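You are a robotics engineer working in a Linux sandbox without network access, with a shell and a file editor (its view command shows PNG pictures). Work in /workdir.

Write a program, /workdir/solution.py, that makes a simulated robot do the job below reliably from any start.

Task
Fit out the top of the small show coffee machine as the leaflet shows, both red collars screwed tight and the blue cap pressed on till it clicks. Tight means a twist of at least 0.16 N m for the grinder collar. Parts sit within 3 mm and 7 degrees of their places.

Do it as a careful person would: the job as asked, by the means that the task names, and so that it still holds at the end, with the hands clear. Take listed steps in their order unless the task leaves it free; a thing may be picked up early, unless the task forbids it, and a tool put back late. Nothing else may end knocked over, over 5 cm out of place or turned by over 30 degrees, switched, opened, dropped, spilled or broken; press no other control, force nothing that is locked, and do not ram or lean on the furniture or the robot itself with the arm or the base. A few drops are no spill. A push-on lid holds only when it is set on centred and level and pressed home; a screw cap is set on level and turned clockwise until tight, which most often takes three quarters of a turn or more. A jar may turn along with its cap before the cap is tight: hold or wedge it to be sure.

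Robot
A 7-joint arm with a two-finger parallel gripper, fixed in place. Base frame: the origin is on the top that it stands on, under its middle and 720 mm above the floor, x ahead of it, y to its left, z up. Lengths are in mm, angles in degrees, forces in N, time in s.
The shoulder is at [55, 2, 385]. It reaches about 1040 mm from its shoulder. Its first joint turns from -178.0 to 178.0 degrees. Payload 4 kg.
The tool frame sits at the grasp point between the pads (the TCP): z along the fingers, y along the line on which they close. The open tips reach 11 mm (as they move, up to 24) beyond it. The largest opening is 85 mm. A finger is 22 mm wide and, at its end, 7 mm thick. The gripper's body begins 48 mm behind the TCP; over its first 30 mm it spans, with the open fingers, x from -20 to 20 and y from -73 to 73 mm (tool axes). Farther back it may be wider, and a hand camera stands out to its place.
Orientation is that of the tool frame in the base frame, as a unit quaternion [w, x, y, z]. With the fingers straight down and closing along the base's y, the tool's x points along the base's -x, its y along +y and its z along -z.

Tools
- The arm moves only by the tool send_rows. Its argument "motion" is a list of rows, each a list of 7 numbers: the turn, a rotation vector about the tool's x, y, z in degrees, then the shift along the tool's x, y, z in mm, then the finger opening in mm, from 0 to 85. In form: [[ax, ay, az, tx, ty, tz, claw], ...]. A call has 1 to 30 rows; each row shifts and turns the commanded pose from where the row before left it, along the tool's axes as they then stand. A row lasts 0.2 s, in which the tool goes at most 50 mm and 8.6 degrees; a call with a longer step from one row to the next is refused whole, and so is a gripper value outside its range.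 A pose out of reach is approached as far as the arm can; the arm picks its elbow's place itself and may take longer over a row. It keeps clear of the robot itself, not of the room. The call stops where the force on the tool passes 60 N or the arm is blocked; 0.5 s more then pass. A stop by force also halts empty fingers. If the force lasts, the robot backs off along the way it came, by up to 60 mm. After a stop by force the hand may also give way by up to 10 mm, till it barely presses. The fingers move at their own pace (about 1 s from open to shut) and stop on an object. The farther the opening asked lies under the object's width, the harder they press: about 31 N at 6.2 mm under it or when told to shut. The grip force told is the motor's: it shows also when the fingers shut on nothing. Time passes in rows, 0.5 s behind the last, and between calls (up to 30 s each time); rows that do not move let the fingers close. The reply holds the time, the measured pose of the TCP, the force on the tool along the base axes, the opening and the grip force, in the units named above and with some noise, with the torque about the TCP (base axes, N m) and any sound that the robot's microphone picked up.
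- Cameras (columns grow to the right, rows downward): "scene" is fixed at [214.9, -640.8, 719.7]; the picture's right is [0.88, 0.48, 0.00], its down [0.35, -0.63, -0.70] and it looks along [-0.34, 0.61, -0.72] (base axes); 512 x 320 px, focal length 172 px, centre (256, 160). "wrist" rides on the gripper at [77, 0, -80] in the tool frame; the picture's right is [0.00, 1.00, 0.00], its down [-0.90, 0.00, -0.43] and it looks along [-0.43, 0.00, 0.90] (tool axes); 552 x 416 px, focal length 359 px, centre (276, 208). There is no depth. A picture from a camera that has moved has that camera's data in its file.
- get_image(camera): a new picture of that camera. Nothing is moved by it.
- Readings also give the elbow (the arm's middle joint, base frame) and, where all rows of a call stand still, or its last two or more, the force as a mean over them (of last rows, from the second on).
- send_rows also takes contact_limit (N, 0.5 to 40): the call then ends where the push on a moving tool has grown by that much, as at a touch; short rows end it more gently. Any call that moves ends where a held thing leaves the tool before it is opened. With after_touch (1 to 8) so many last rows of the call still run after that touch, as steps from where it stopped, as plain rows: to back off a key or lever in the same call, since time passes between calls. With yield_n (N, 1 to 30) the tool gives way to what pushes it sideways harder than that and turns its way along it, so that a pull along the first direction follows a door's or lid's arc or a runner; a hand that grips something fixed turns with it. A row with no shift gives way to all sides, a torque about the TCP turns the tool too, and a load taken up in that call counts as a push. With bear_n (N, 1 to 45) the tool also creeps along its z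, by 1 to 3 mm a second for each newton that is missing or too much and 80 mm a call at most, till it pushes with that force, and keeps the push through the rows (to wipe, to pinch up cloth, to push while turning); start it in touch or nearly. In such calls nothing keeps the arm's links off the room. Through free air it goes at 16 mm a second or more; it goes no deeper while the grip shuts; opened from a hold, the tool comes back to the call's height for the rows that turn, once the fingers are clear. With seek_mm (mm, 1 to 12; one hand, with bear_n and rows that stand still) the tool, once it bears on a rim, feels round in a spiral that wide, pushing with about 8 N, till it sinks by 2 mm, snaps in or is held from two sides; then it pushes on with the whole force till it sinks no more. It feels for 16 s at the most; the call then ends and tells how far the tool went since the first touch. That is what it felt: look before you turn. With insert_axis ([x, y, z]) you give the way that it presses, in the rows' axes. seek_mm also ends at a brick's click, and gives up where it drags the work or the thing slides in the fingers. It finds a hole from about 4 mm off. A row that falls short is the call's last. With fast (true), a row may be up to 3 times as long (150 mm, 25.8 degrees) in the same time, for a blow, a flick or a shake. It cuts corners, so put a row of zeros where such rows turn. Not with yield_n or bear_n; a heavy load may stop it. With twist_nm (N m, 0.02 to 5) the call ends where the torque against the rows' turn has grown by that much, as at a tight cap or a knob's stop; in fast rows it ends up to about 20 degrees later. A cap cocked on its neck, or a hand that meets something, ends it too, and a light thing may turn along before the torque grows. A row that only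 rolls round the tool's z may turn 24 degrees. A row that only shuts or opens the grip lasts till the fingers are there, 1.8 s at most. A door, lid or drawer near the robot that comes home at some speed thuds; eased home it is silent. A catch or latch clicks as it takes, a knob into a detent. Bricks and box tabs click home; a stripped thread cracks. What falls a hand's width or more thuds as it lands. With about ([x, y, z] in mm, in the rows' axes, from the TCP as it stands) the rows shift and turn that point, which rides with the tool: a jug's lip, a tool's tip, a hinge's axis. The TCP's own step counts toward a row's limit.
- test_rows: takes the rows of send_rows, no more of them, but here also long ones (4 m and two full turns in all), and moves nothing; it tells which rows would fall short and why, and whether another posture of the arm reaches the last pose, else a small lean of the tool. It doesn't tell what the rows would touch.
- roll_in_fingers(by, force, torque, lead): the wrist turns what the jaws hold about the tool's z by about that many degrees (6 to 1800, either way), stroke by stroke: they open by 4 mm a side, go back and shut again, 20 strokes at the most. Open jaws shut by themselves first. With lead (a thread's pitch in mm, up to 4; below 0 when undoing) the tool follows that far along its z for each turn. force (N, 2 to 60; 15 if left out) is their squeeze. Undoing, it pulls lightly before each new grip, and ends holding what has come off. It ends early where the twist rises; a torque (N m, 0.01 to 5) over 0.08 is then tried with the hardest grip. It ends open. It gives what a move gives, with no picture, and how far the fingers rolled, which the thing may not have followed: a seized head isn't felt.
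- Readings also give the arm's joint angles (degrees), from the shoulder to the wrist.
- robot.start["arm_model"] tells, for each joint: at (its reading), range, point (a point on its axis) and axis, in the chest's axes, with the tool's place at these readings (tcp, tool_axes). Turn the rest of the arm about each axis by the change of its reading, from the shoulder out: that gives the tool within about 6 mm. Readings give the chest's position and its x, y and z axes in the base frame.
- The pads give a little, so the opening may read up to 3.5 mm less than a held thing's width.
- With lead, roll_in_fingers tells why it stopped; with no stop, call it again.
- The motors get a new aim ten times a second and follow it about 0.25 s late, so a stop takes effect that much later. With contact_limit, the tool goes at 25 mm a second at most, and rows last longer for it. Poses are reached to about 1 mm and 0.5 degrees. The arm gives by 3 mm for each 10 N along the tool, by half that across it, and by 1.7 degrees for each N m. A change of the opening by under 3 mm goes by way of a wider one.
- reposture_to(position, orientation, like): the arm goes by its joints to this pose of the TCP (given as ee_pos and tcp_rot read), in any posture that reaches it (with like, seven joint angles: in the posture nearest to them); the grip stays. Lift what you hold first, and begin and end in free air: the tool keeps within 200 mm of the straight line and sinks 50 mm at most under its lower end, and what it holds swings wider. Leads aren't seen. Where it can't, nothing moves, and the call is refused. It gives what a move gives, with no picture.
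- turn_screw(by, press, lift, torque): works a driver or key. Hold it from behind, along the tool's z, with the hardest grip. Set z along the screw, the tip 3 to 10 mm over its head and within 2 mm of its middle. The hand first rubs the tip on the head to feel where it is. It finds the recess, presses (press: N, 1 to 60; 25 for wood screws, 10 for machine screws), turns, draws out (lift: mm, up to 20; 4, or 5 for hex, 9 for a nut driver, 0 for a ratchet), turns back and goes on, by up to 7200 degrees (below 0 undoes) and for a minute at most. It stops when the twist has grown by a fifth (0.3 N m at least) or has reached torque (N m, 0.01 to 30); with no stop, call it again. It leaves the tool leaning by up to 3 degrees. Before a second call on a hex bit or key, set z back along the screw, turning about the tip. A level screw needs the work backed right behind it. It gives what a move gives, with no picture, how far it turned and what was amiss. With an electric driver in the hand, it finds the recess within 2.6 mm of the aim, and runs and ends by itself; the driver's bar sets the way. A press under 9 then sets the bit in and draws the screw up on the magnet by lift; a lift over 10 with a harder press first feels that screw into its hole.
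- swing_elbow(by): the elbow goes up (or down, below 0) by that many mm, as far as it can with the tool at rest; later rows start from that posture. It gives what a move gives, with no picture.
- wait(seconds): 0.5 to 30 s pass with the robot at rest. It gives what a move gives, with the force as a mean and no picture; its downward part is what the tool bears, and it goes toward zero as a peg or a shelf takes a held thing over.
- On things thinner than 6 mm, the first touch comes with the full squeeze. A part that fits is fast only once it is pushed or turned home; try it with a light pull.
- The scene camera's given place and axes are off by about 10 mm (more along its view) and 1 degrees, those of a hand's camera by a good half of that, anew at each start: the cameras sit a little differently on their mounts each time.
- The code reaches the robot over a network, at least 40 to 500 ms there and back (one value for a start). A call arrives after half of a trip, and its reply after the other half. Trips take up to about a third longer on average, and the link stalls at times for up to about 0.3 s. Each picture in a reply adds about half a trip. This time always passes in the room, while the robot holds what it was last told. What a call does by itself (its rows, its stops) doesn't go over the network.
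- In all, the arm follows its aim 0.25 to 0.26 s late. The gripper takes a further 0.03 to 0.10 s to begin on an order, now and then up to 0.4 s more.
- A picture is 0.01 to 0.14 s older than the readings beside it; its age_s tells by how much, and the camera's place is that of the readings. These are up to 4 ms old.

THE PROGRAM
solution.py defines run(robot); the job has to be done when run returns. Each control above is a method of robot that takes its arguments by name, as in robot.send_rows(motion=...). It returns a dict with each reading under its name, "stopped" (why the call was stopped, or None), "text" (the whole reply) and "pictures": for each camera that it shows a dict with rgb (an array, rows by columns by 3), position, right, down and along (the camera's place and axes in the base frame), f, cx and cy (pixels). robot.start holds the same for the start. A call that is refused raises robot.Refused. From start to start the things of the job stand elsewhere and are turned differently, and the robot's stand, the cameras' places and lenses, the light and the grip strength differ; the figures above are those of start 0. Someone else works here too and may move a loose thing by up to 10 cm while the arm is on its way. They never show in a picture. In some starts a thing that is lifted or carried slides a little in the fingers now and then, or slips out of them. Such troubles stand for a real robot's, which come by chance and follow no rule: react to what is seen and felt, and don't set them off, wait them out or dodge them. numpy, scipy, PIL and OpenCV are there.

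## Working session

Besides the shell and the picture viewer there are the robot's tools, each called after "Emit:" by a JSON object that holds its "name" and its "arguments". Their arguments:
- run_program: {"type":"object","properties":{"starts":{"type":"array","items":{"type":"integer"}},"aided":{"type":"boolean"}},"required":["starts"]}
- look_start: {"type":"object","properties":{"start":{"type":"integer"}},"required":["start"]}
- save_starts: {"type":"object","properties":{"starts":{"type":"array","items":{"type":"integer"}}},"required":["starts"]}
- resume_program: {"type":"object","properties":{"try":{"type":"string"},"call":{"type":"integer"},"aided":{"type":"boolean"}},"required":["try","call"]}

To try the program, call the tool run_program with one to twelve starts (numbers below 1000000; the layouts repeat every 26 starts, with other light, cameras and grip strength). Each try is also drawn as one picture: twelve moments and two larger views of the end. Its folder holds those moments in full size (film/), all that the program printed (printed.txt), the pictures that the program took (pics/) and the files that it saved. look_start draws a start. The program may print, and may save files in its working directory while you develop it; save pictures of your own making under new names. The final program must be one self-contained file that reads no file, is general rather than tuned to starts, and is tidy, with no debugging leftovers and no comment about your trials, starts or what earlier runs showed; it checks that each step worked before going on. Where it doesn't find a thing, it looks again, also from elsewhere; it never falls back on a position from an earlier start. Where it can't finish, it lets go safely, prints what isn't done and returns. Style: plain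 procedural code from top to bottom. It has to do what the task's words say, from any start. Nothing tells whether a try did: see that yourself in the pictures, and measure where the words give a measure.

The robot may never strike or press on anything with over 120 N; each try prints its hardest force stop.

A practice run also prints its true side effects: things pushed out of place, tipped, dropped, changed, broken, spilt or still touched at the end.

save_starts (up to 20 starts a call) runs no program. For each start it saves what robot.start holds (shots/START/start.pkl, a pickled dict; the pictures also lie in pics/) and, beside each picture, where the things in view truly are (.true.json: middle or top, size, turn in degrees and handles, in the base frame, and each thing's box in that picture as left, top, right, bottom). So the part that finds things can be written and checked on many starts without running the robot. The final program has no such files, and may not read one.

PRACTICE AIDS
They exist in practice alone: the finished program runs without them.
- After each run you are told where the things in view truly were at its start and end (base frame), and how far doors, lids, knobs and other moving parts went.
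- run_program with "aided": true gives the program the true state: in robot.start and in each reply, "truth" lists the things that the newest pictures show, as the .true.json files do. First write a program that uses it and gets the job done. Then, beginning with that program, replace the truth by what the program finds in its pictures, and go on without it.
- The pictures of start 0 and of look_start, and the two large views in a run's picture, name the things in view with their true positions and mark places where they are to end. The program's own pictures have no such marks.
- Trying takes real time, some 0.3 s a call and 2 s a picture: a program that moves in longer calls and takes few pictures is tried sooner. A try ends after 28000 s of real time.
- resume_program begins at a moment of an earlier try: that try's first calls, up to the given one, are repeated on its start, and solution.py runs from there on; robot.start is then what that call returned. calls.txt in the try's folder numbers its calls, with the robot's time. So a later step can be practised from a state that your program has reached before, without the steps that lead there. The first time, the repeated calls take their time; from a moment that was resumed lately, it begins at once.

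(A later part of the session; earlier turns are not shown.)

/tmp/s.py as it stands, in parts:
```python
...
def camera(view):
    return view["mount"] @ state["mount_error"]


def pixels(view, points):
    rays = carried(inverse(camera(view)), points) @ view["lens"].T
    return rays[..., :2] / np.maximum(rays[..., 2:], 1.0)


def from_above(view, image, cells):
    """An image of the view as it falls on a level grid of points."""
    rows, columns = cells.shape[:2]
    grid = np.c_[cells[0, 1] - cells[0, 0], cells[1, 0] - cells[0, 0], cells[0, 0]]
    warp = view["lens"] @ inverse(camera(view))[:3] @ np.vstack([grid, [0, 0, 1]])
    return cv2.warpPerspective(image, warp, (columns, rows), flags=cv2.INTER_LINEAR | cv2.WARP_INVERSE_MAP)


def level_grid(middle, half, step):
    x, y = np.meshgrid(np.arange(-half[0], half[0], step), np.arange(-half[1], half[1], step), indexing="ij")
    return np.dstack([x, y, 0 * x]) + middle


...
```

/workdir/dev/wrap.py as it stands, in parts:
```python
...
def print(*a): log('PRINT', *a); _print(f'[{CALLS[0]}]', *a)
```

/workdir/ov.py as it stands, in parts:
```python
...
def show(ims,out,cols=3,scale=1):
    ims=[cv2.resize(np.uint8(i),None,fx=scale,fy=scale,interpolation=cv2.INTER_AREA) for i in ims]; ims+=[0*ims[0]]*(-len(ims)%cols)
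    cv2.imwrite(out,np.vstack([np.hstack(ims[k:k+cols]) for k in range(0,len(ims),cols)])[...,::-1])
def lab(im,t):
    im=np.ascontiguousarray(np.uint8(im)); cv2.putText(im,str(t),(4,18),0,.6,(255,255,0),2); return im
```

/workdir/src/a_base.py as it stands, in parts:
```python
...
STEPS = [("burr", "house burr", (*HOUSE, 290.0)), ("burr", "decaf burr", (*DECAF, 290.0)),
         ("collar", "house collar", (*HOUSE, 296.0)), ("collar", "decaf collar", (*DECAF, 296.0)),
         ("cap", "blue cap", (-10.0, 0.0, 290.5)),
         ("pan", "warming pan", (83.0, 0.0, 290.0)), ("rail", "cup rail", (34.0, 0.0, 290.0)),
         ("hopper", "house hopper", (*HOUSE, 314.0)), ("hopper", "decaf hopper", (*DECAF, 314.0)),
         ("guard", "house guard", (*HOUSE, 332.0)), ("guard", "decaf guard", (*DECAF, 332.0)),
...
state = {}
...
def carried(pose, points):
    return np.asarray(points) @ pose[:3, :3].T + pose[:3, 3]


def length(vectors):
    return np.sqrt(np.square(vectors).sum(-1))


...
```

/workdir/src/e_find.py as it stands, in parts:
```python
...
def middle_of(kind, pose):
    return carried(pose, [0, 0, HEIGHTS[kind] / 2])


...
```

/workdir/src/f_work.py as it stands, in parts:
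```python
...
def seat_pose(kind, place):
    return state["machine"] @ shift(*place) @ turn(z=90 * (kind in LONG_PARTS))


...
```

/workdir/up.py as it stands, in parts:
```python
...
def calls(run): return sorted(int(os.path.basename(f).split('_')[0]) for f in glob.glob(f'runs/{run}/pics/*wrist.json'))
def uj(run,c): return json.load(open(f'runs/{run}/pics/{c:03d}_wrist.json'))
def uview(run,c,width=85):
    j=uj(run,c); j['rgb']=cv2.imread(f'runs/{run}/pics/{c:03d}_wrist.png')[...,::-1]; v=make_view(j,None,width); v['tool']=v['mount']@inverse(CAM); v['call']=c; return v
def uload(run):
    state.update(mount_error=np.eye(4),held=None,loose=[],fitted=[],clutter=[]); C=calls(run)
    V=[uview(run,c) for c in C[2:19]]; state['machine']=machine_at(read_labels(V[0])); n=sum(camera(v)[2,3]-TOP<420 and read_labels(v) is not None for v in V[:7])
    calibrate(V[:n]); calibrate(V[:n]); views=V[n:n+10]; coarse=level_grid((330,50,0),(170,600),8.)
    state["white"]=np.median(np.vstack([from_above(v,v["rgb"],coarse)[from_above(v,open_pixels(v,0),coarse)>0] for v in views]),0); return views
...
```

Emit:
{"name": "run_program", "arguments": {"starts": [1013,1014,1015,1016,1017,1018,1019,1020,1021,1022,1023,1024]}}

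```text
start 1013: the program ran to its end; ended at 1880 s after 830 calls; force stops 0; side effects: none; picture: runs/041_start1013/film.png
truly, at the start (base frame, mm): cup warming pan middle [453.0, -227.0, 10.0], turned 93.0 degrees; cup rail middle [475.0, 400.0, 29.0], turned 90.0 degrees; ring burr middle [487.0, -399.0, 12.0], turned -5.0 degrees; empty bean hopper middle [313.0, -194.0, 43.0], turned 108.0 degrees; finger guard middle [406.0, -431.0, 28.0], turned 11.0 degrees; house lid middle [256.0, -503.0, 15.0], turned -17.0 degrees; ring burr middle [529.0, 391.0, 12.0], turned 163.0 degrees; empty bean hopper middle [368.0, 266.0, 43.0], turned -157.0 degrees; tablet chute cap middle [428.0, -518.0, 10.0], turned 17.0 degrees; grinder collar middle [250.0, -347.0, 16.0], turned -31.0 degrees; grinder collar middle [341.0, 423.0, 16.0], turned -2.0 degrees
truly, at the end (base frame, mm): cup warming pan middle [411.0, 50.0, 300.0], turned -90.0 degrees; cup rail middle [361.0, 50.0, 319.0], turned 90.0 degrees; empty bean hopper middle [237.0, -22.0, 357.0], turned 149.0 degrees; finger guard middle [238.0, -22.0, 360.0], turned 161.0 degrees; house lid middle [238.0, -22.0, 408.0], turned 53.0 degrees; empty bean hopper middle [237.0, 122.0, 357.0], turned -141.0 degrees; finger guard middle [237.0, 122.0, 360.0], turned -126.0 degrees; decaf lid middle [237.0, 122.0, 408.0], turned 20.0 degrees; tablet chute cap middle [317.0, 50.0, 300.0], turned 86.0 degrees; grinder collar middle [237.0, -22.0, 312.0], turned 32.0 degrees; grinder collar middle [237.0, 122.0, 312.0], turned -50.0 degrees
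decaf collar: the collar slipped out of the fingers
decaf hopper: the hopper slipped out of the fingers
decaf hopper: the hopper slipped out of the fingers
decaf hopper: the hopper does not sit in its place
decaf hopper: no loose hopper was found
All parts are fitted.

start 1014: the program ran to its end; ended at 986 s after 452 calls; force stops 0; side effects: none; picture: runs/041_start1014/film.png
truly, at the start (base frame, mm): cup warming pan middle [479.0, -293.0, 10.0], turned 97.0 degrees; cup rail middle [480.0, 398.0, 29.0], turned 89.0 degrees; ring burr middle [383.0, -156.0, 12.0], turned 101.0 degrees; empty bean hopper middle [252.0, -196.0, 43.0], turned 77.0 degrees; finger guard middle [249.0, -319.0, 28.0], turned -158.0 degrees; house lid middle [300.0, -492.0, 15.0], turned -81.0 degrees; empty bean hopper middle [181.0, 410.0, 43.0], turned 159.0 degrees; finger guard middle [316.0, 381.0, 28.0], turned 139.0 degrees; decaf lid middle [322.0, 636.0, 15.0], turned -93.0 degrees; tablet chute cap middle [431.0, -456.0, 10.0], turned 115.0 degrees; grinder collar middle [344.0, -318.0, 16.0], turned 100.0 degrees
truly, at the end (base frame, mm): cup warming pan middle [410.0, 49.0, 300.0], turned -90.0 degrees; cup rail middle [361.0, 50.0, 319.0], turned 90.0 degrees; empty bean hopper middle [237.0, -22.0, 357.0], turned 129.0 degrees; finger guard middle [237.0, -22.0, 360.0], turned -98.0 degrees; house lid middle [237.0, -22.0, 408.0], turned -22.0 degrees; empty bean hopper middle [238.0, 122.0, 357.0], turned 119.0 degrees; finger guard middle [238.0, 121.0, 360.0], turned 119.0 degrees; decaf lid middle [237.0, 122.0, 408.0], turned -33.0 degrees; tablet chute cap middle [317.0, 50.0, 300.0], turned -176.0 degrees; grinder collar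 middle [237.0, -22.0, 312.0], turned 141.0 degrees; grinder collar middle [237.0, 122.0, 312.0], turned 99.0 degrees
All parts are fitted.

start 1015: the program ran to its end; ended at 1140 s after 472 calls; force stops 0; side effects: none; picture: runs/041_start1015/film.png
truly, at the start (base frame, mm): cup warming pan middle [487.0, -330.0, 10.0], turned 96.0 degrees; cup rail middle [502.0, 224.0, 29.0], turned 87.0 degrees; ring burr middle [387.0, -293.0, 12.0], turned 67.0 degrees; empty bean hopper middle [253.0, -324.0, 43.0], turned -171.0 degrees; finger guard middle [319.0, -624.0, 28.0], turned 158.0 degrees; house lid middle [254.0, -509.0, 15.0], turned 175.0 degrees; decaf lid middle [154.0, 381.0, 15.0], turned -132.0 degrees; tablet chute cap middle [434.0, -539.0, 10.0], turned -73.0 degrees; grinder collar middle [377.0, -423.0, 16.0], turned 73.0 degrees; grinder collar middle [386.0, 281.0, 16.0], turned 18.0 degrees
truly, at the end (base frame, mm): cup warming pan middle [410.0, -49.0, 300.0], turned 90.0 degrees; cup rail middle [361.0, -49.0, 319.0], turned -90.0 degrees; empty bean hopper middle [236.0, -122.0, 357.0], turned -131.0 degrees; house lid middle [237.0, -121.0, 408.0], turned 155.0 degrees; empty bean hopper middle [236.0, 22.0, 357.0], turned -49.0 degrees; finger guard middle [237.0, 22.0, 360.0], turned -148.0 degrees; decaf lid middle [236.0, 22.0, 408.0], turned 171.0 degrees; tablet chute cap middle [317.0, -50.0, 300.0], turned -33.0 degrees; grinder collar middle [237.0, -122.0, 312.0], turned 93.0 degrees; grinder collar middle [237.0, 22.0, 312.0], turned -1.0 degrees
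decaf hopper: the hopper slipped out of the fingers
decaf hopper: the hopper slipped out of the fingers
All parts are fitted.

start 1016: the program ran to its end; ended at 1105 s after 439 calls; force stops 0; side effects: none; picture: runs/041_start1016/film.png
truly, at the start (base frame, mm): cup rail middle [497.0, 382.0, 29.0], turned 92.0 degrees; empty bean hopper middle [246.0, -298.0, 43.0], turned 0.0 degrees; house lid middle [361.0, -550.0, 15.0], turned 14.0 degrees; ring burr middle [390.0, 406.0, 12.0], turned 4.0 degrees; empty bean hopper middle [193.0, 287.0, 43.0], turned -127.0 degrees; finger guard middle [391.0, 263.0, 28.0], turned 167.0 degrees; decaf lid middle [158.0, 582.0, 15.0], turned -115.0 degrees; grinder collar middle [324.0, 559.0, 16.0], turned 17.0 degrees
truly, at the end (base frame, mm): cup warming pan middle [411.0, 49.0, 300.0], turned -90.0 degrees; cup rail middle [361.0, 50.0, 319.0], turned 90.0 degrees; empty bean hopper middle [237.0, -22.0, 357.0], turned 60.0 degrees; finger guard middle [236.0, -22.0, 360.0], turned -122.0 degrees; house lid middle [238.0, -23.0, 408.0], turned 83.0 degrees; empty bean hopper middle [237.0, 123.0, 357.0], turned -127.0 degrees; finger guard middle [237.0, 123.0, 360.0], turned 87.0 degrees; decaf lid middle [237.0, 122.0, 408.0], turned -155.0 degrees; tablet chute cap middle [317.0, 50.0, 300.0], turned 83.0 degrees; grinder collar middle [237.0, -22.0, 312.0], turned 105.0 degrees; grinder collar middle [237.0, 122.0, 312.0], turned -14.0 degrees
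All parts are fitted.

start 1017: the program ran to its end; ended at 1324 s after 539 calls; force stops 0; side effects: none; picture: runs/041_start1017/film.png
truly, at the start (base frame, mm): cup warming pan middle [479.0, -277.0, 10.0], turned 87.0 degrees; cup rail middle [438.0, 517.0, 29.0], turned 119.0 degrees; ring burr middle [145.0, -130.0, 12.0], turned 175.0 degrees; empty bean hopper middle [259.0, -328.0, 43.0], turned -3.0 degrees; finger guard middle [385.0, -240.0, 28.0], turned -18.0 degrees; house lid middle [271.0, -585.0, 15.0], turned -101.0 degrees; ring burr middle [385.0, 267.0, 12.0], turned -8.0 degrees; empty bean hopper middle [198.0, 223.0, 43.0], turned -142.0 degrees; decaf lid middle [150.0, 518.0, 15.0], turned -95.0 degrees; tablet chute cap middle [303.0, -433.0, 10.0], turned -128.0 degrees; grinder collar middle [443.0, -485.0, 16.0], turned -16.0 degrees; grinder collar middle [298.0, 377.0, 16.0], turned 79.0 degrees
truly, at the end (base frame, mm): cup warming pan middle [410.0, -4.0, 303.0], turned -90.0 degrees; cup rail middle [362.0, 0.0, 319.0], turned 90.0 degrees; empty bean hopper middle [237.0, -73.0, 357.0], turned 47.0 degrees; finger guard middle [237.0, -73.0, 360.0], turned -18.0 degrees; house lid middle [236.0, -71.0, 408.0], turned -132.0 degrees; empty bean hopper middle [237.0, 72.0, 357.0], turned -155.0 degrees; finger guard middle [236.0, 72.0, 360.0], turned 123.0 degrees; decaf lid middle [237.0, 73.0, 408.0], turned -141.0 degrees; tablet chute cap middle [317.0, 0.0, 300.0], turned -63.0 degrees; grinder collar middle [237.0, -72.0, 312.0], turned 24.0 degrees; grinder collar middle [237.0, 72.0, 312.0], turned 49.0 degrees
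decaf lid: the orange lid slipped out of the fingers
All parts are fitted.

start 1018: the program ran to its end; ended at 1031 s after 468 calls; force stops 0; side effects: none; picture: runs/041_start1018/film.png
truly, at the start (base frame, mm): cup warming pan middle [492.0, -200.0, 10.0], turned 92.0 degrees; cup rail middle [485.0, 391.0, 29.0], turned 103.0 degrees; house lid middle [318.0, -428.0, 15.0], turned 89.0 degrees; ring burr middle [341.0, 312.0, 12.0], turned 151.0 degrees; empty bean hopper middle [180.0, 320.0, 43.0], turned 0.0 degrees; finger guard middle [417.0, 634.0, 28.0], turned 155.0 degrees; decaf lid middle [191.0, 453.0, 15.0], turned 91.0 degrees; tablet chute cap middle [455.0, -428.0, 10.0], turned -31.0 degrees; grinder collar middle [324.0, 520.0, 16.0], turned 82.0 degrees
truly, at the end (base frame, mm): cup warming pan middle [410.0, 98.0, 303.0], turned -90.0 degrees; cup rail middle [361.0, 100.0, 319.0], turned 90.0 degrees; empty bean hopper middle [237.0, 28.0, 357.0], turned 105.0 degrees; finger guard middle [236.0, 27.0, 360.0], turned -91.0 degrees; house lid middle [237.0, 27.0, 408.0], turned 168.0 degrees; empty bean hopper middle [237.0, 172.0, 357.0], turned 9.0 degrees; decaf lid middle [237.0, 172.0, 408.0], turned 60.0 degrees; tablet chute cap middle [317.0, 100.0, 300.0], turned 36.0 degrees; grinder collar middle [237.0, 28.0, 312.0], turned -104.0 degrees; grinder collar middle [237.0, 172.0, 312.0], turned 62.0 degrees
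All parts are fitted.

start 1019: the program ran to its end; ended at 1072 s after 469 calls; force stops 0; side effects: none; picture: runs/041_start1019/film.png
truly, at the start (base frame, mm): cup warming pan middle [475.0, -391.0, 10.0], turned 90.0 degrees; ring burr middle [381.0, -223.0, 12.0], turned -13.0 degrees; empty bean hopper middle [257.0, -271.0, 43.0], turned 39.0 degrees; finger guard middle [416.0, -531.0, 28.0], turned -3.0 degrees; house lid middle [281.0, -519.0, 15.0], turned 95.0 degrees; finger guard middle [529.0, 80.0, 28.0], turned -10.0 degrees; decaf lid middle [317.0, 502.0, 15.0], turned -110.0 degrees; tablet chute cap middle [378.0, -287.0, 10.0], turned 78.0 degrees; grinder collar middle [377.0, -401.0, 16.0], turned 82.0 degrees
truly, at the end (base frame, mm): cup warming pan middle [410.0, -49.0, 300.0], turned 90.0 degrees; cup rail middle [361.0, -49.0, 319.0], turned -90.0 degrees; empty bean hopper middle [236.0, -122.0, 357.0], turned 112.0 degrees; house lid middle [237.0, -122.0, 408.0], turned 45.0 degrees; empty bean hopper middle [237.0, 22.0, 357.0], turned -47.0 degrees; finger guard middle [237.0, 23.0, 360.0], turned 11.0 degrees; decaf lid middle [237.0, 22.0, 408.0], turned -170.0 degrees; tablet chute cap middle [317.0, -50.0, 300.0], turned 108.0 degrees; grinder collar middle [237.0, -122.0, 312.0], turned 98.0 degrees; grinder collar middle [237.0, 22.0, 312.0], turned -86.0 degrees
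decaf guard: the guard slipped out of the fingers
All parts are fitted.

start 1020: the program ran to its end; ended at 1191 s after 527 calls; force stops 0; side effects: none; picture: runs/041_start1020/film.png
truly, at the start (base frame, mm): cup warming pan middle [470.0, -263.0, 10.0], turned 92.0 degrees; cup rail middle [479.0, 281.0, 29.0], turned -70.0 degrees; ring burr middle [517.0, 105.0, 12.0], turned -81.0 degrees; empty bean hopper middle [298.0, -284.0, 43.0], turned 112.0 degrees; finger guard middle [387.0, -525.0, 28.0], turned 129.0 degrees; house lid middle [264.0, -458.0, 15.0], turned 14.0 degrees; ring burr middle [390.0, 462.0, 12.0], turned 34.0 degrees; empty bean hopper middle [117.0, 321.0, 43.0], turned -78.0 degrees; finger guard middle [243.0, 433.0, 28.0], turned 40.0 degrees; decaf lid middle [136.0, 557.0, 15.0], turned 164.0 degrees; tablet chute cap middle [384.0, -429.0, 10.0], turned 169.0 degrees; grinder collar middle [357.0, -154.0, 16.0], turned 8.0 degrees; grinder collar middle [344.0, 615.0, 16.0], turned 136.0 degrees
truly, at the end (base frame, mm): cup warming pan middle [411.0, 49.0, 303.0], turned -90.0 degrees; cup rail middle [360.0, 50.0, 319.0], turned -90.0 degrees; empty bean hopper middle [237.0, -23.0, 357.0], turned 126.0 degrees; finger guard middle [237.0, -23.0, 360.0], turned 99.0 degrees; house lid middle [236.0, -23.0, 408.0], turned 74.0 degrees; empty bean hopper middle [237.0, 122.0, 357.0], turned -120.0 degrees; finger guard middle [237.0, 122.0, 360.0], turned 10.0 degrees; decaf lid middle [238.0, 122.0, 408.0], turned 125.0 degrees; tablet chute cap middle [317.0, 50.0, 300.0], turned -118.0 degrees; grinder collar middle [237.0, -22.0, 312.0], turned 78.0 degrees; grinder collar middle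 [237.0, 122.0, 312.0], turned 92.0 degrees
house collar: the fingers met something beside the collar
house hopper: the hopper is no longer where it was
All parts are fitted.

start 1021: the program ran to its end; ended at 1055 s after 439 calls; force stops 0; side effects: none; picture: runs/041_start1021/film.png
truly, at the start (base frame, mm): cup warming pan middle [478.0, -202.0, 10.0], turned -77.0 degrees; ring burr middle [373.0, -413.0, 12.0], turned -160.0 degrees; empty bean hopper middle [273.0, -253.0, 43.0], turned 78.0 degrees; finger guard middle [255.0, -134.0, 28.0], turned -53.0 degrees; house lid middle [258.0, -439.0, 15.0], turned -18.0 degrees; empty bean hopper middle [150.0, 316.0, 43.0], turned 80.0 degrees; decaf lid middle [106.0, 560.0, 15.0], turned -15.0 degrees; tablet chute cap middle [382.0, -493.0, 10.0], turned -87.0 degrees; grinder collar middle [500.0, -449.0, 16.0], turned 64.0 degrees
truly, at the end (base frame, mm): cup warming pan middle [410.0, 50.0, 300.0], turned 90.0 degrees; cup rail middle [361.0, 50.0, 319.0], turned -90.0 degrees; empty bean hopper middle [238.0, -22.0, 357.0], turned 137.0 degrees; finger guard middle [238.0, -22.0, 360.0], turned 47.0 degrees; house lid middle [237.0, -22.0, 408.0], turned 42.0 degrees; empty bean hopper middle [238.0, 122.0, 357.0], turned 39.0 degrees; decaf lid middle [236.0, 123.0, 408.0], turned -65.0 degrees; tablet chute cap middle [317.0, 50.0, 300.0], turned -18.0 degrees; grinder collar middle [237.0, -22.0, 312.0], turned 104.0 degrees; grinder collar middle [237.0, 122.0, 312.0], turned -16.0 degrees
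All parts are fitted.

start 1022: the program ran to its end; ended at 1122 s after 528 calls; force stops 0; side effects: none; picture: runs/041_start1022/film.png
truly, at the start (base frame, mm): cup warming pan middle [487.0, -252.0, 10.0], turned 95.0 degrees; cup rail middle [513.0, 370.0, 29.0], turned 86.0 degrees; ring burr middle [362.0, -140.0, 12.0], turned -103.0 degrees; empty bean hopper middle [266.0, -256.0, 43.0], turned 89.0 degrees; finger guard middle [385.0, -219.0, 28.0], turned 169.0 degrees; house lid middle [305.0, -546.0, 15.0], turned 149.0 degrees; ring burr middle [391.0, 262.0, 12.0], turned -17.0 degrees; empty bean hopper middle [187.0, 296.0, 43.0], turned 94.0 degrees; finger guard middle [450.0, 562.0, 28.0], turned 45.0 degrees; decaf lid middle [235.0, 533.0, 15.0], turned 25.0 degrees; tablet chute cap middle [503.0, -409.0, 10.0], turned 4.0 degrees; grinder collar middle [259.0, -391.0, 16.0], turned -132.0 degrees; grinder collar middle [338.0, 340.0, 16.0], turned -73.0 degrees
truly, at the end (base frame, mm): cup warming pan middle [410.0, 51.0, 300.0], turned -90.0 degrees; cup rail middle [361.0, 51.0, 319.0], turned 90.0 degrees; empty bean hopper middle [236.0, -22.0, 357.0], turned 148.0 degrees; finger guard middle [236.0, -22.0, 360.0], turned -46.0 degrees; house lid middle [236.0, -23.0, 408.0], turned -151.0 degrees; empty bean hopper middle [237.0, 122.0, 357.0], turned 47.0 degrees; finger guard middle [238.0, 122.0, 360.0], turned -115.0 degrees; decaf lid middle [236.0, 122.0, 408.0], turned -5.0 degrees; tablet chute cap middle [317.0, 50.0, 300.0], turned 66.0 degrees; grinder collar middle [237.0, -22.0, 312.0], turned -73.0 degrees; grinder collar middle [237.0, 122.0, 312.0], turned -86.0 degrees
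decaf collar: the collar is no longer where it was
cup rail: the rail slipped out of the fingers
cup rail: the rail slipped out of the fingers
All parts are fitted.

start 1023: the program ran to its end; ended at 1000 s after 426 calls; force stops 0; side effects: none; picture: runs/041_start1023/film.png
truly, at the start (base frame, mm): cup warming pan middle [431.0, -349.0, 10.0], turned 85.0 degrees; cup rail middle [514.0, 158.0, 29.0], turned -88.0 degrees; ring burr middle [366.0, -157.0, 12.0], turned -110.0 degrees; empty bean hopper middle [256.0, -251.0, 43.0], turned 84.0 degrees; finger guard middle [337.0, -557.0, 28.0], turned -23.0 degrees; house lid middle [267.0, -396.0, 15.0], turned 92.0 degrees; ring burr middle [424.0, 471.0, 12.0], turned 81.0 degrees; empty bean hopper middle [274.0, 261.0, 43.0], turned 13.0 degrees; tablet chute cap middle [256.0, -506.0, 10.0], turned -43.0 degrees; grinder collar middle [518.0, -94.0, 16.0], turned -170.0 degrees
truly, at the end (base frame, mm): cup warming pan middle [410.0, 50.0, 300.0], turned -90.0 degrees; cup rail middle [361.0, 50.0, 319.0], turned -90.0 degrees; empty bean hopper middle [238.0, -22.0, 357.0], turned 145.0 degrees; finger guard middle [238.0, -22.0, 360.0], turned 56.0 degrees; house lid middle [237.0, -22.0, 408.0], turned 153.0 degrees; empty bean hopper middle [238.0, 122.0, 357.0], turned 13.0 degrees; finger guard middle [238.0, 122.0, 360.0], turned 125.0 degrees; decaf lid middle [237.0, 122.0, 408.0], turned 40.0 degrees; tablet chute cap middle [317.0, 50.0, 300.0], turned 47.0 degrees; grinder collar middle [237.0, -22.0, 312.0], turned -161.0 degrees; grinder collar middle [237.0, 122.0, 312.0], turned 165.0 degrees
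All parts are fitted.

start 1024: the program ran to its end; ended at 1262 s after 532 calls; force stops 0; side effects: none; picture: runs/041_start1024/film.png
truly, at the start (base frame, mm): cup rail middle [478.0, 522.0, 29.0], turned -80.0 degrees; finger guard middle [359.0, -501.0, 28.0], turned -131.0 degrees; ring burr middle [388.0, 451.0, 12.0], turned 141.0 degrees; empty bean hopper middle [74.0, 324.0, 43.0], turned -28.0 degrees; finger guard middle [355.0, 321.0, 28.0], turned -63.0 degrees; decaf lid middle [133.0, 632.0, 15.0], turned -120.0 degrees; tablet chute cap middle [478.0, -419.0, 10.0], turned -32.0 degrees; grinder collar middle [464.0, 329.0, 16.0], turned 50.0 degrees
truly, at the end (base frame, mm): cup warming pan middle [410.0, 101.0, 300.0], turned -90.0 degrees; cup rail middle [361.0, 101.0, 319.0], turned -90.0 degrees; empty bean hopper middle [237.0, 28.0, 357.0], turned 161.0 degrees; finger guard middle [236.0, 28.0, 360.0], turned -46.0 degrees; house lid middle [237.0, 28.0, 408.0], turned -110.0 degrees; empty bean hopper middle [237.0, 172.0, 357.0], turned -67.0 degrees; decaf lid middle [237.0, 172.0, 408.0], turned -160.0 degrees; tablet chute cap middle [317.0, 100.0, 300.0], turned 30.0 degrees; grinder collar middle [237.0, 28.0, 312.0], turned -112.0 degrees; grinder collar middle [237.0, 172.0, 312.0], turned 40.0 degrees
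warming pan: the pan slipped out of the fingers
cup rail: the rail slipped out of the fingers
All parts are fitted.
```

```bash
cd /workdir && export OMP_NUM_THREADS=1 OPENBLAS_NUM_THREADS=1 && cat > t_p.py <<'EOF'
from up import *
def panviews(r):
    uload(r); g=seat_pose('pan',STEPS[5][2]); m=middle_of('pan',g); out=[]
    for c in calls(r)[20:]:
        j=uj(r,c); e=np.array(j['position']); a=np.array(j['along']); d=m-e
        if length(d)<420 and length(d-a*(d@a))<75: out.append((c,round(length(d)),round(length(d-a*(d@a)))))
    return g,out
if __name__=='__main__':
  for r in sys.argv[1:]:
    g,out=panviews(r); print(r,g[:3,3],out)
EOF
python3 t_p.py 041_start1017 041_start1018 041_start1020 041_start1014; grep -h -B8 -A3 "hold pan" runs/037_start1{56,59,63}/log.txt | cut -c1-200 | tail -40
```

```text
041_start1017 [409.18  -0.56 290.  ] [(302, 162, 2), (307, 147, 8), (312, 149, 8), (334, 279, 1), (354, 212, 51), (364, 296, 52)]
041_start1018 [409.98  99.17 290.  ] [(293, 165, 7), (298, 143, 18), (307, 280, 2), (326, 214, 53), (336, 289, 53)]
041_start1020 [409.76  50.24 290.  ] [(296, 166, 7), (301, 144, 20), (306, 142, 19), (328, 280, 1), (347, 212, 50), (364, 292, 51)]
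041_start1014 [409.71  49.95 290.  ] [(236, 136, 72), (271, 165, 7), (281, 279, 1), (300, 212, 49), (310, 292, 51)]
[241 637s] hold pan w 79.8 change [ 0.2  0.  -0.9] tilt [0.1] err [ 0.3 -0.1 -0.7] true tilt 0
   .242 640s persist/fit/put_on/seat/lower/move send5 {'contact_limit': 6} p[409.8  50.9 318.6] F[-0.7  0.7 -1.7] tz0.0 w79.8 q[  7  12  -1 110   0  58  82]  
   .243 644s persist/fit/put_on/seat/lower/move send11 {'contact_limit': 6} p[410.1  50.9 306. ] F[-0.7  0.4 -0.7] tz0.06 w79.8 q[  7  13  -1 112   0  55  81]  stopped in row 11: the force on the tool
   .244 645s persist/fit/put_on/release/set_fingers send1  p[408.8  50.3 306.2] F[ 0.1  0.4 -0.3] tz0.01 w85.2 q[  7  13  -1 112   0  55  82]  
--
   .250 722s persist/fit/put_on/pick/move send7 {'contact_limit': 8} p[ 478.9 -276.9   18. ] F[0.6 0.3 0.8] tz0.01 w85.0 q[-34  60   5  90 -19  37 -41]  
[251 722s] place True 1.59 pan [ 479.1 -277.2   10. ] [('cup warming pan', [479.0, -277.0, 10.0], 0, 87.0)]
   .252 726s persist/fit/put_on/pick/set_fingers send1  p[ 479.  -276.8   18.2] F[-1.   0.   0.3] tz-0.04 w80.1 q[-34  60   5  90 -19  37 -41]  
   .253 729s persist/fit/put_on/pick/move send9  p[ 478.7 -288.8  105.9] F[ 0.1  0.1 -1.4] tz0.0 w80.1 q[-34  51   8  89 -17  47 -42]  
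   .254 732s fit/put_on/seat/bring_over/go_to/travel send11  p[ 451.  -285.   412.4] F[-0.2 -0.1 -1.7] tz-0.03 w80.1 q[-29  25  13  73  -7  84 -45]  
   .255 735s fit/put_on/seat/bring_over/go_to/travel send10  p[ 463.3 -155.6  423.1] F[-0.7 -0.1 -1.2] tz-0.01 w80.1 q[-24  18  -4  82   2  81  -2]  
   .256 738s fit/put_on/seat/bring_over/go_to/travel send10  p[440.4 -46.1 430.6] F[ 0.  -0.3 -1. ] tz0.0 w80.1 q[-19  12 -18  89   7  81  44]  
   .257 741s fit/put_on/seat/bring_over/go_to/travel send10  p[406.1   1.2 369. ] F[ 0.2  0.8 -1.7] tz0.0 w80.1 q[-15  10 -26 104  13  69  74]  
[258 741s] hold pan w 80.1 change [-0.6  0.6  0.4] tilt [0.5] err [-0.5  0.2  0.2] true tilt 0
   .259 745s persist/fit/put_on/seat/lower/move send5 {'contact_limit': 6} p[411.4  -2.8 319.3] F[-0.6  0.4 -1.4] tz-0.02 w80.1 q[-15  14 -25 110  15  60  72]  
   .260 747s persist/fit/put_on/seat/lower/move send11 {'contact_limit': 6} p[411.6  -2.3 314.1] F[ 0.  -0.4  1.1] tz0.05 w80.1 q[-14  14 -25 110  16  58  71]  stopped in row 8: the force on the tool 
   .261 748s persist/fit/put_on/seat/rise/move send1  p[411.1  -2.4 321.7] F[ 0.  -0.3 -0.7] tz0.0 w80.1 q[-14  14 -25 110  15  60  72]  
   .262 750s persist/fit/put_on/seat/rise/move send3  p[411.1  -2.8 342.1] F[ 0.  -0.6 -1.3] tz0.03 w80.1 q[-15  12 -25 107  14  64  74]  
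[263 750s] hold pan w 80.1 change [ 0.3  0.5 -0.3] tilt [0.3] err [-0.2  1.7 -0.1] true tilt 0
   .264 752s persist/fit/put_on/seat/lower/move send3 {'contact_limit': 6} p[410.5  -1.9 320.5] F[ 0.3 -0.1 -1.3] tz0.01 w80.1 q[-15  14 -25 110  15  60  72]  
   .265 756s persist/fit/put_on/seat/lower/move send11 {'contact_limit': 6} p[409.2  -1.4 308. ] F[0.1 0.4 1.8] tz-0.02 w80.1 q[-14  14 -24 112  16  57  71]  stopped in row 11: the force on the tool c
   .266 757s persist/fit/put_on/release/set_fingers send1  p[408.2  -1.4 308.1] F[-0.1  0.7  0. ] tz0.03 w85.1 q[-14  14 -24 112  16  57  71]  
--
[281 757s] place True 1.62 pan [ 479.6 -202.2   10. ] [('cup warming pan', [480.0, -204.0, 10.0], 0, -77.0)]
   .282 761s persist/fit/put_on/pick/set_fingers send1  p[ 479.8 -202.3   15.6] F[0.5 0.5 2. ] tz-0.07 w80.0 q[-25  56   1 102  -2  22 -50]  
   .283 764s persist/fit/put_on/pick/move send10  p[ 479.6 -202.8  106.1] F[-0.6  0.3 -1.5] tz-0.01 w80.0 q[-25  45   2 103  -2  32 -49]  
   .284 766s fit/put_on/seat/bring_over/go_to/travel send9  p[ 466.6 -229.8  334.7] F[ 0.1 -0.2 -2.1] tz0.02 w80.0 q[-28  25   3  88  -1  67 -50]  
   .285 769s fit/put_on/seat/bring_over/go_to/travel send9  p[ 468.7 -115.1  343.5] F[ 0.4  0.4 -0.6] tz-0.01 w80.0 q[-25  20 -12  95   4  66  -7]  
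   .286 772s fit/put_on/seat/bring_over/go_to/travel send8  p[449.4 -25.2 355.2] F[ 0.2  0.1 -1.5] tz0.0 w80.0 q[-25  16 -27  99   8  66  30]  
   .287 774s fit/put_on/seat/bring_over/go_to/travel send8  p[407.6  48.7 366. ] F[-0.2 -0.1 -2.2] tz0.01 w80.0 q[-25  12 -40 104   8  67  73]  
   .288 777s put_on/seat/bring_over/go_to/travel/reposture repo0  p[409.   50.9 365.1] F[ 1.  -0.3 -1.4] tz0.01 w80.0 q[  8   9   0 105   0  67  82]  
[289 777s] hold pan w 80.0 change [-0.2  0.  -0.4] tilt [0.2] err [-0.2 -1.3 -0.9] true tilt 0
   .290 780s persist/fit/put_on/seat/lower/move send5 {'contact_limit': 6} p[409.   50.2 320.5] F[ 0.8 -0.3 -0.8] tz-0.03 w80.0 q[  7  12  -1 110   0  58  82]  
   .291 783s persist/fit/put_on/seat/lower/move send13 {'contact_limit': 6} p[409.2  49.9 311.5] F[-1.  -0.7  0.5] tz-0.06 w80.0 q[  7  12  -1 111   0  56  82]  stopped in row 9: the force on the tool
   .292 784s persist/fit/put_on/seat/rise/move send1  p[409.7  50.2 319.5] F[-0.4  0.1 -0.8] tz-0.01 w80.0 q[  7  12  -1 110   0  58  82]  
   .293 785s persist/fit/put_on/seat/rise/move send3  p[408.5  51.2 339.8] F[-0.2 -0.4 -1.2] tz-0.02 w80.0 q[  7  10  -1 108   0  62  82]  
[294 785s] hold pan w 80.0 change [-0.   0.  -0.3] tilt [0.] err [-0.7 -0.9 -0.4] true tilt 0
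   .295 787s persist/fit/put_on/seat/lower/move send3 {'contact_limit': 6} p[409.5  50.1 318.2] F[ 0.1 -0.1 -1.4] tz0.03 w80.0 q[  7  12  -1 110   0  58  82]  
   .296 790s persist/fit/put_on/seat/lower/move send12 {'contact_limit': 6} p[410.1  49.5 305.5] F[-0.4  0.4 -0.1] tz-0.04 w80.0 q[  7  13  -1 112   0  55  82]  stopped in row 12: the force on the too
   .297 792s persist/fit/put_on/release/set_fingers send1  p[410.1  49.5 305.4] F[0.2 0.7 0. ] tz-0.03 w85.1 q[  7  13  -1 112   0  55  82]  
```

```bash
cd /workdir && export OMP_NUM_THREADS=1 OPENBLAS_NUM_THREADS=1 && python3 up.py pics/a.png 3 1.1 041_start1017:312,334 041_start1018:307 041_start1020:328 041_start1014:271,281
```

```text
(no output)
```

View /workdir/pics/a.png

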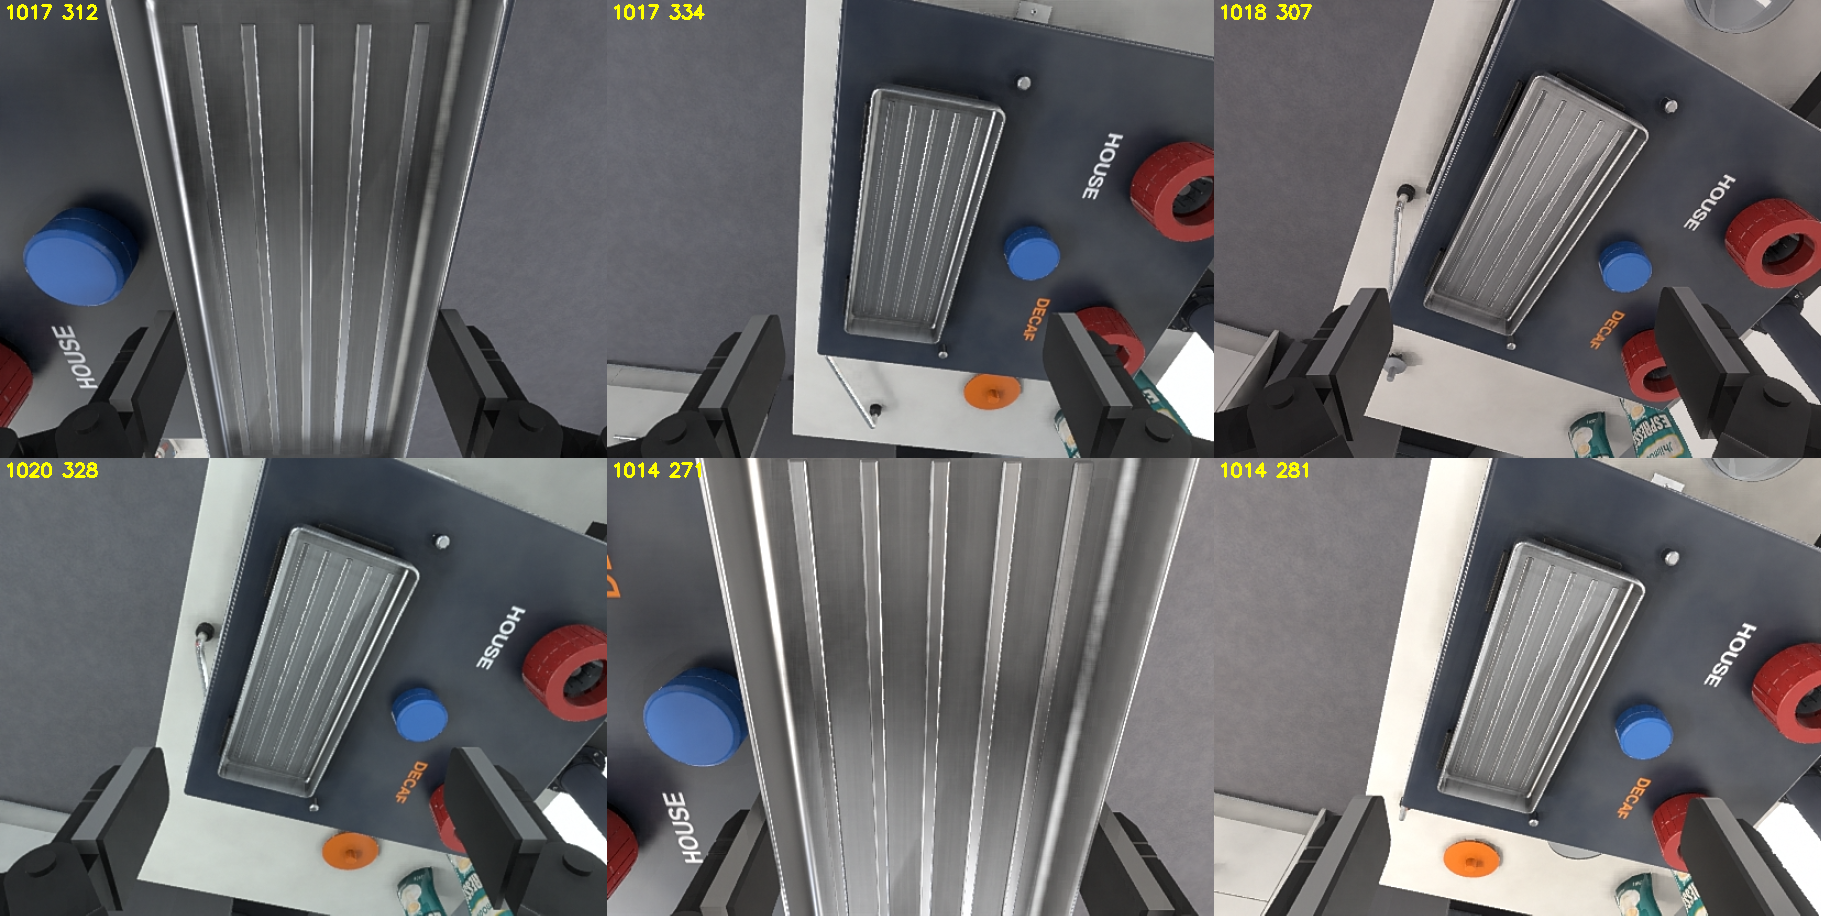

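```bash
cd /workdir && export OMP_NUM_THREADS=1 OPENBLAS_NUM_THREADS=1 && cat > t_p2.py <<'EOF'
from up import *
ims=[]
for r in('041_start1020',):
    uload(r); M=state['machine']; m=carried(M,[83,0,293])
    R=[]
    for c in calls(r)[:60]:
        j=uj(r,c); v=uview(r,c); u=pixels(v,carried(M,[[83+a,b,293] for a in(-45,45) for b in(-105,105)]))
        ok=((u>0)&(u<[552,416])).all(1).sum()
        if ok>=3 and c<280: R.append((length(camera(v)[:3,3]-m),c,v))
    R.sort(key=lambda r:r[0]); print([(round(a),b,camera(v)[:3,3].round()) for a,b,v in R[:8]])
    for _,c,v in R[:3]:
        cells=carried(M,level_grid((83,0,296),(60,120),1/6))
        im=from_above(v,v['rgb'],cells); im=np.ascontiguousarray(np.uint8(np.clip(im/110,0,1)**.8*255))
        for a in(-40,40): im[(60+a)*6,::6]=(0,255,0)
        for a in(-100,100): im[::6,(120+a)*6]=(0,255,0)
        ims.append(lab(im,c))
show(ims,'pics/a.png',1,.8)
EOF
python3 t_p2.py
```

```text
[(313, 9, array([252., -56., 542.])), (316, 23, array([247., 155., 543.])), (382, 0, array([301., -33., 650.])), (389, 4, array([403.,  32., 682.])), (389, 3, array([403.,  32., 682.]))]
```

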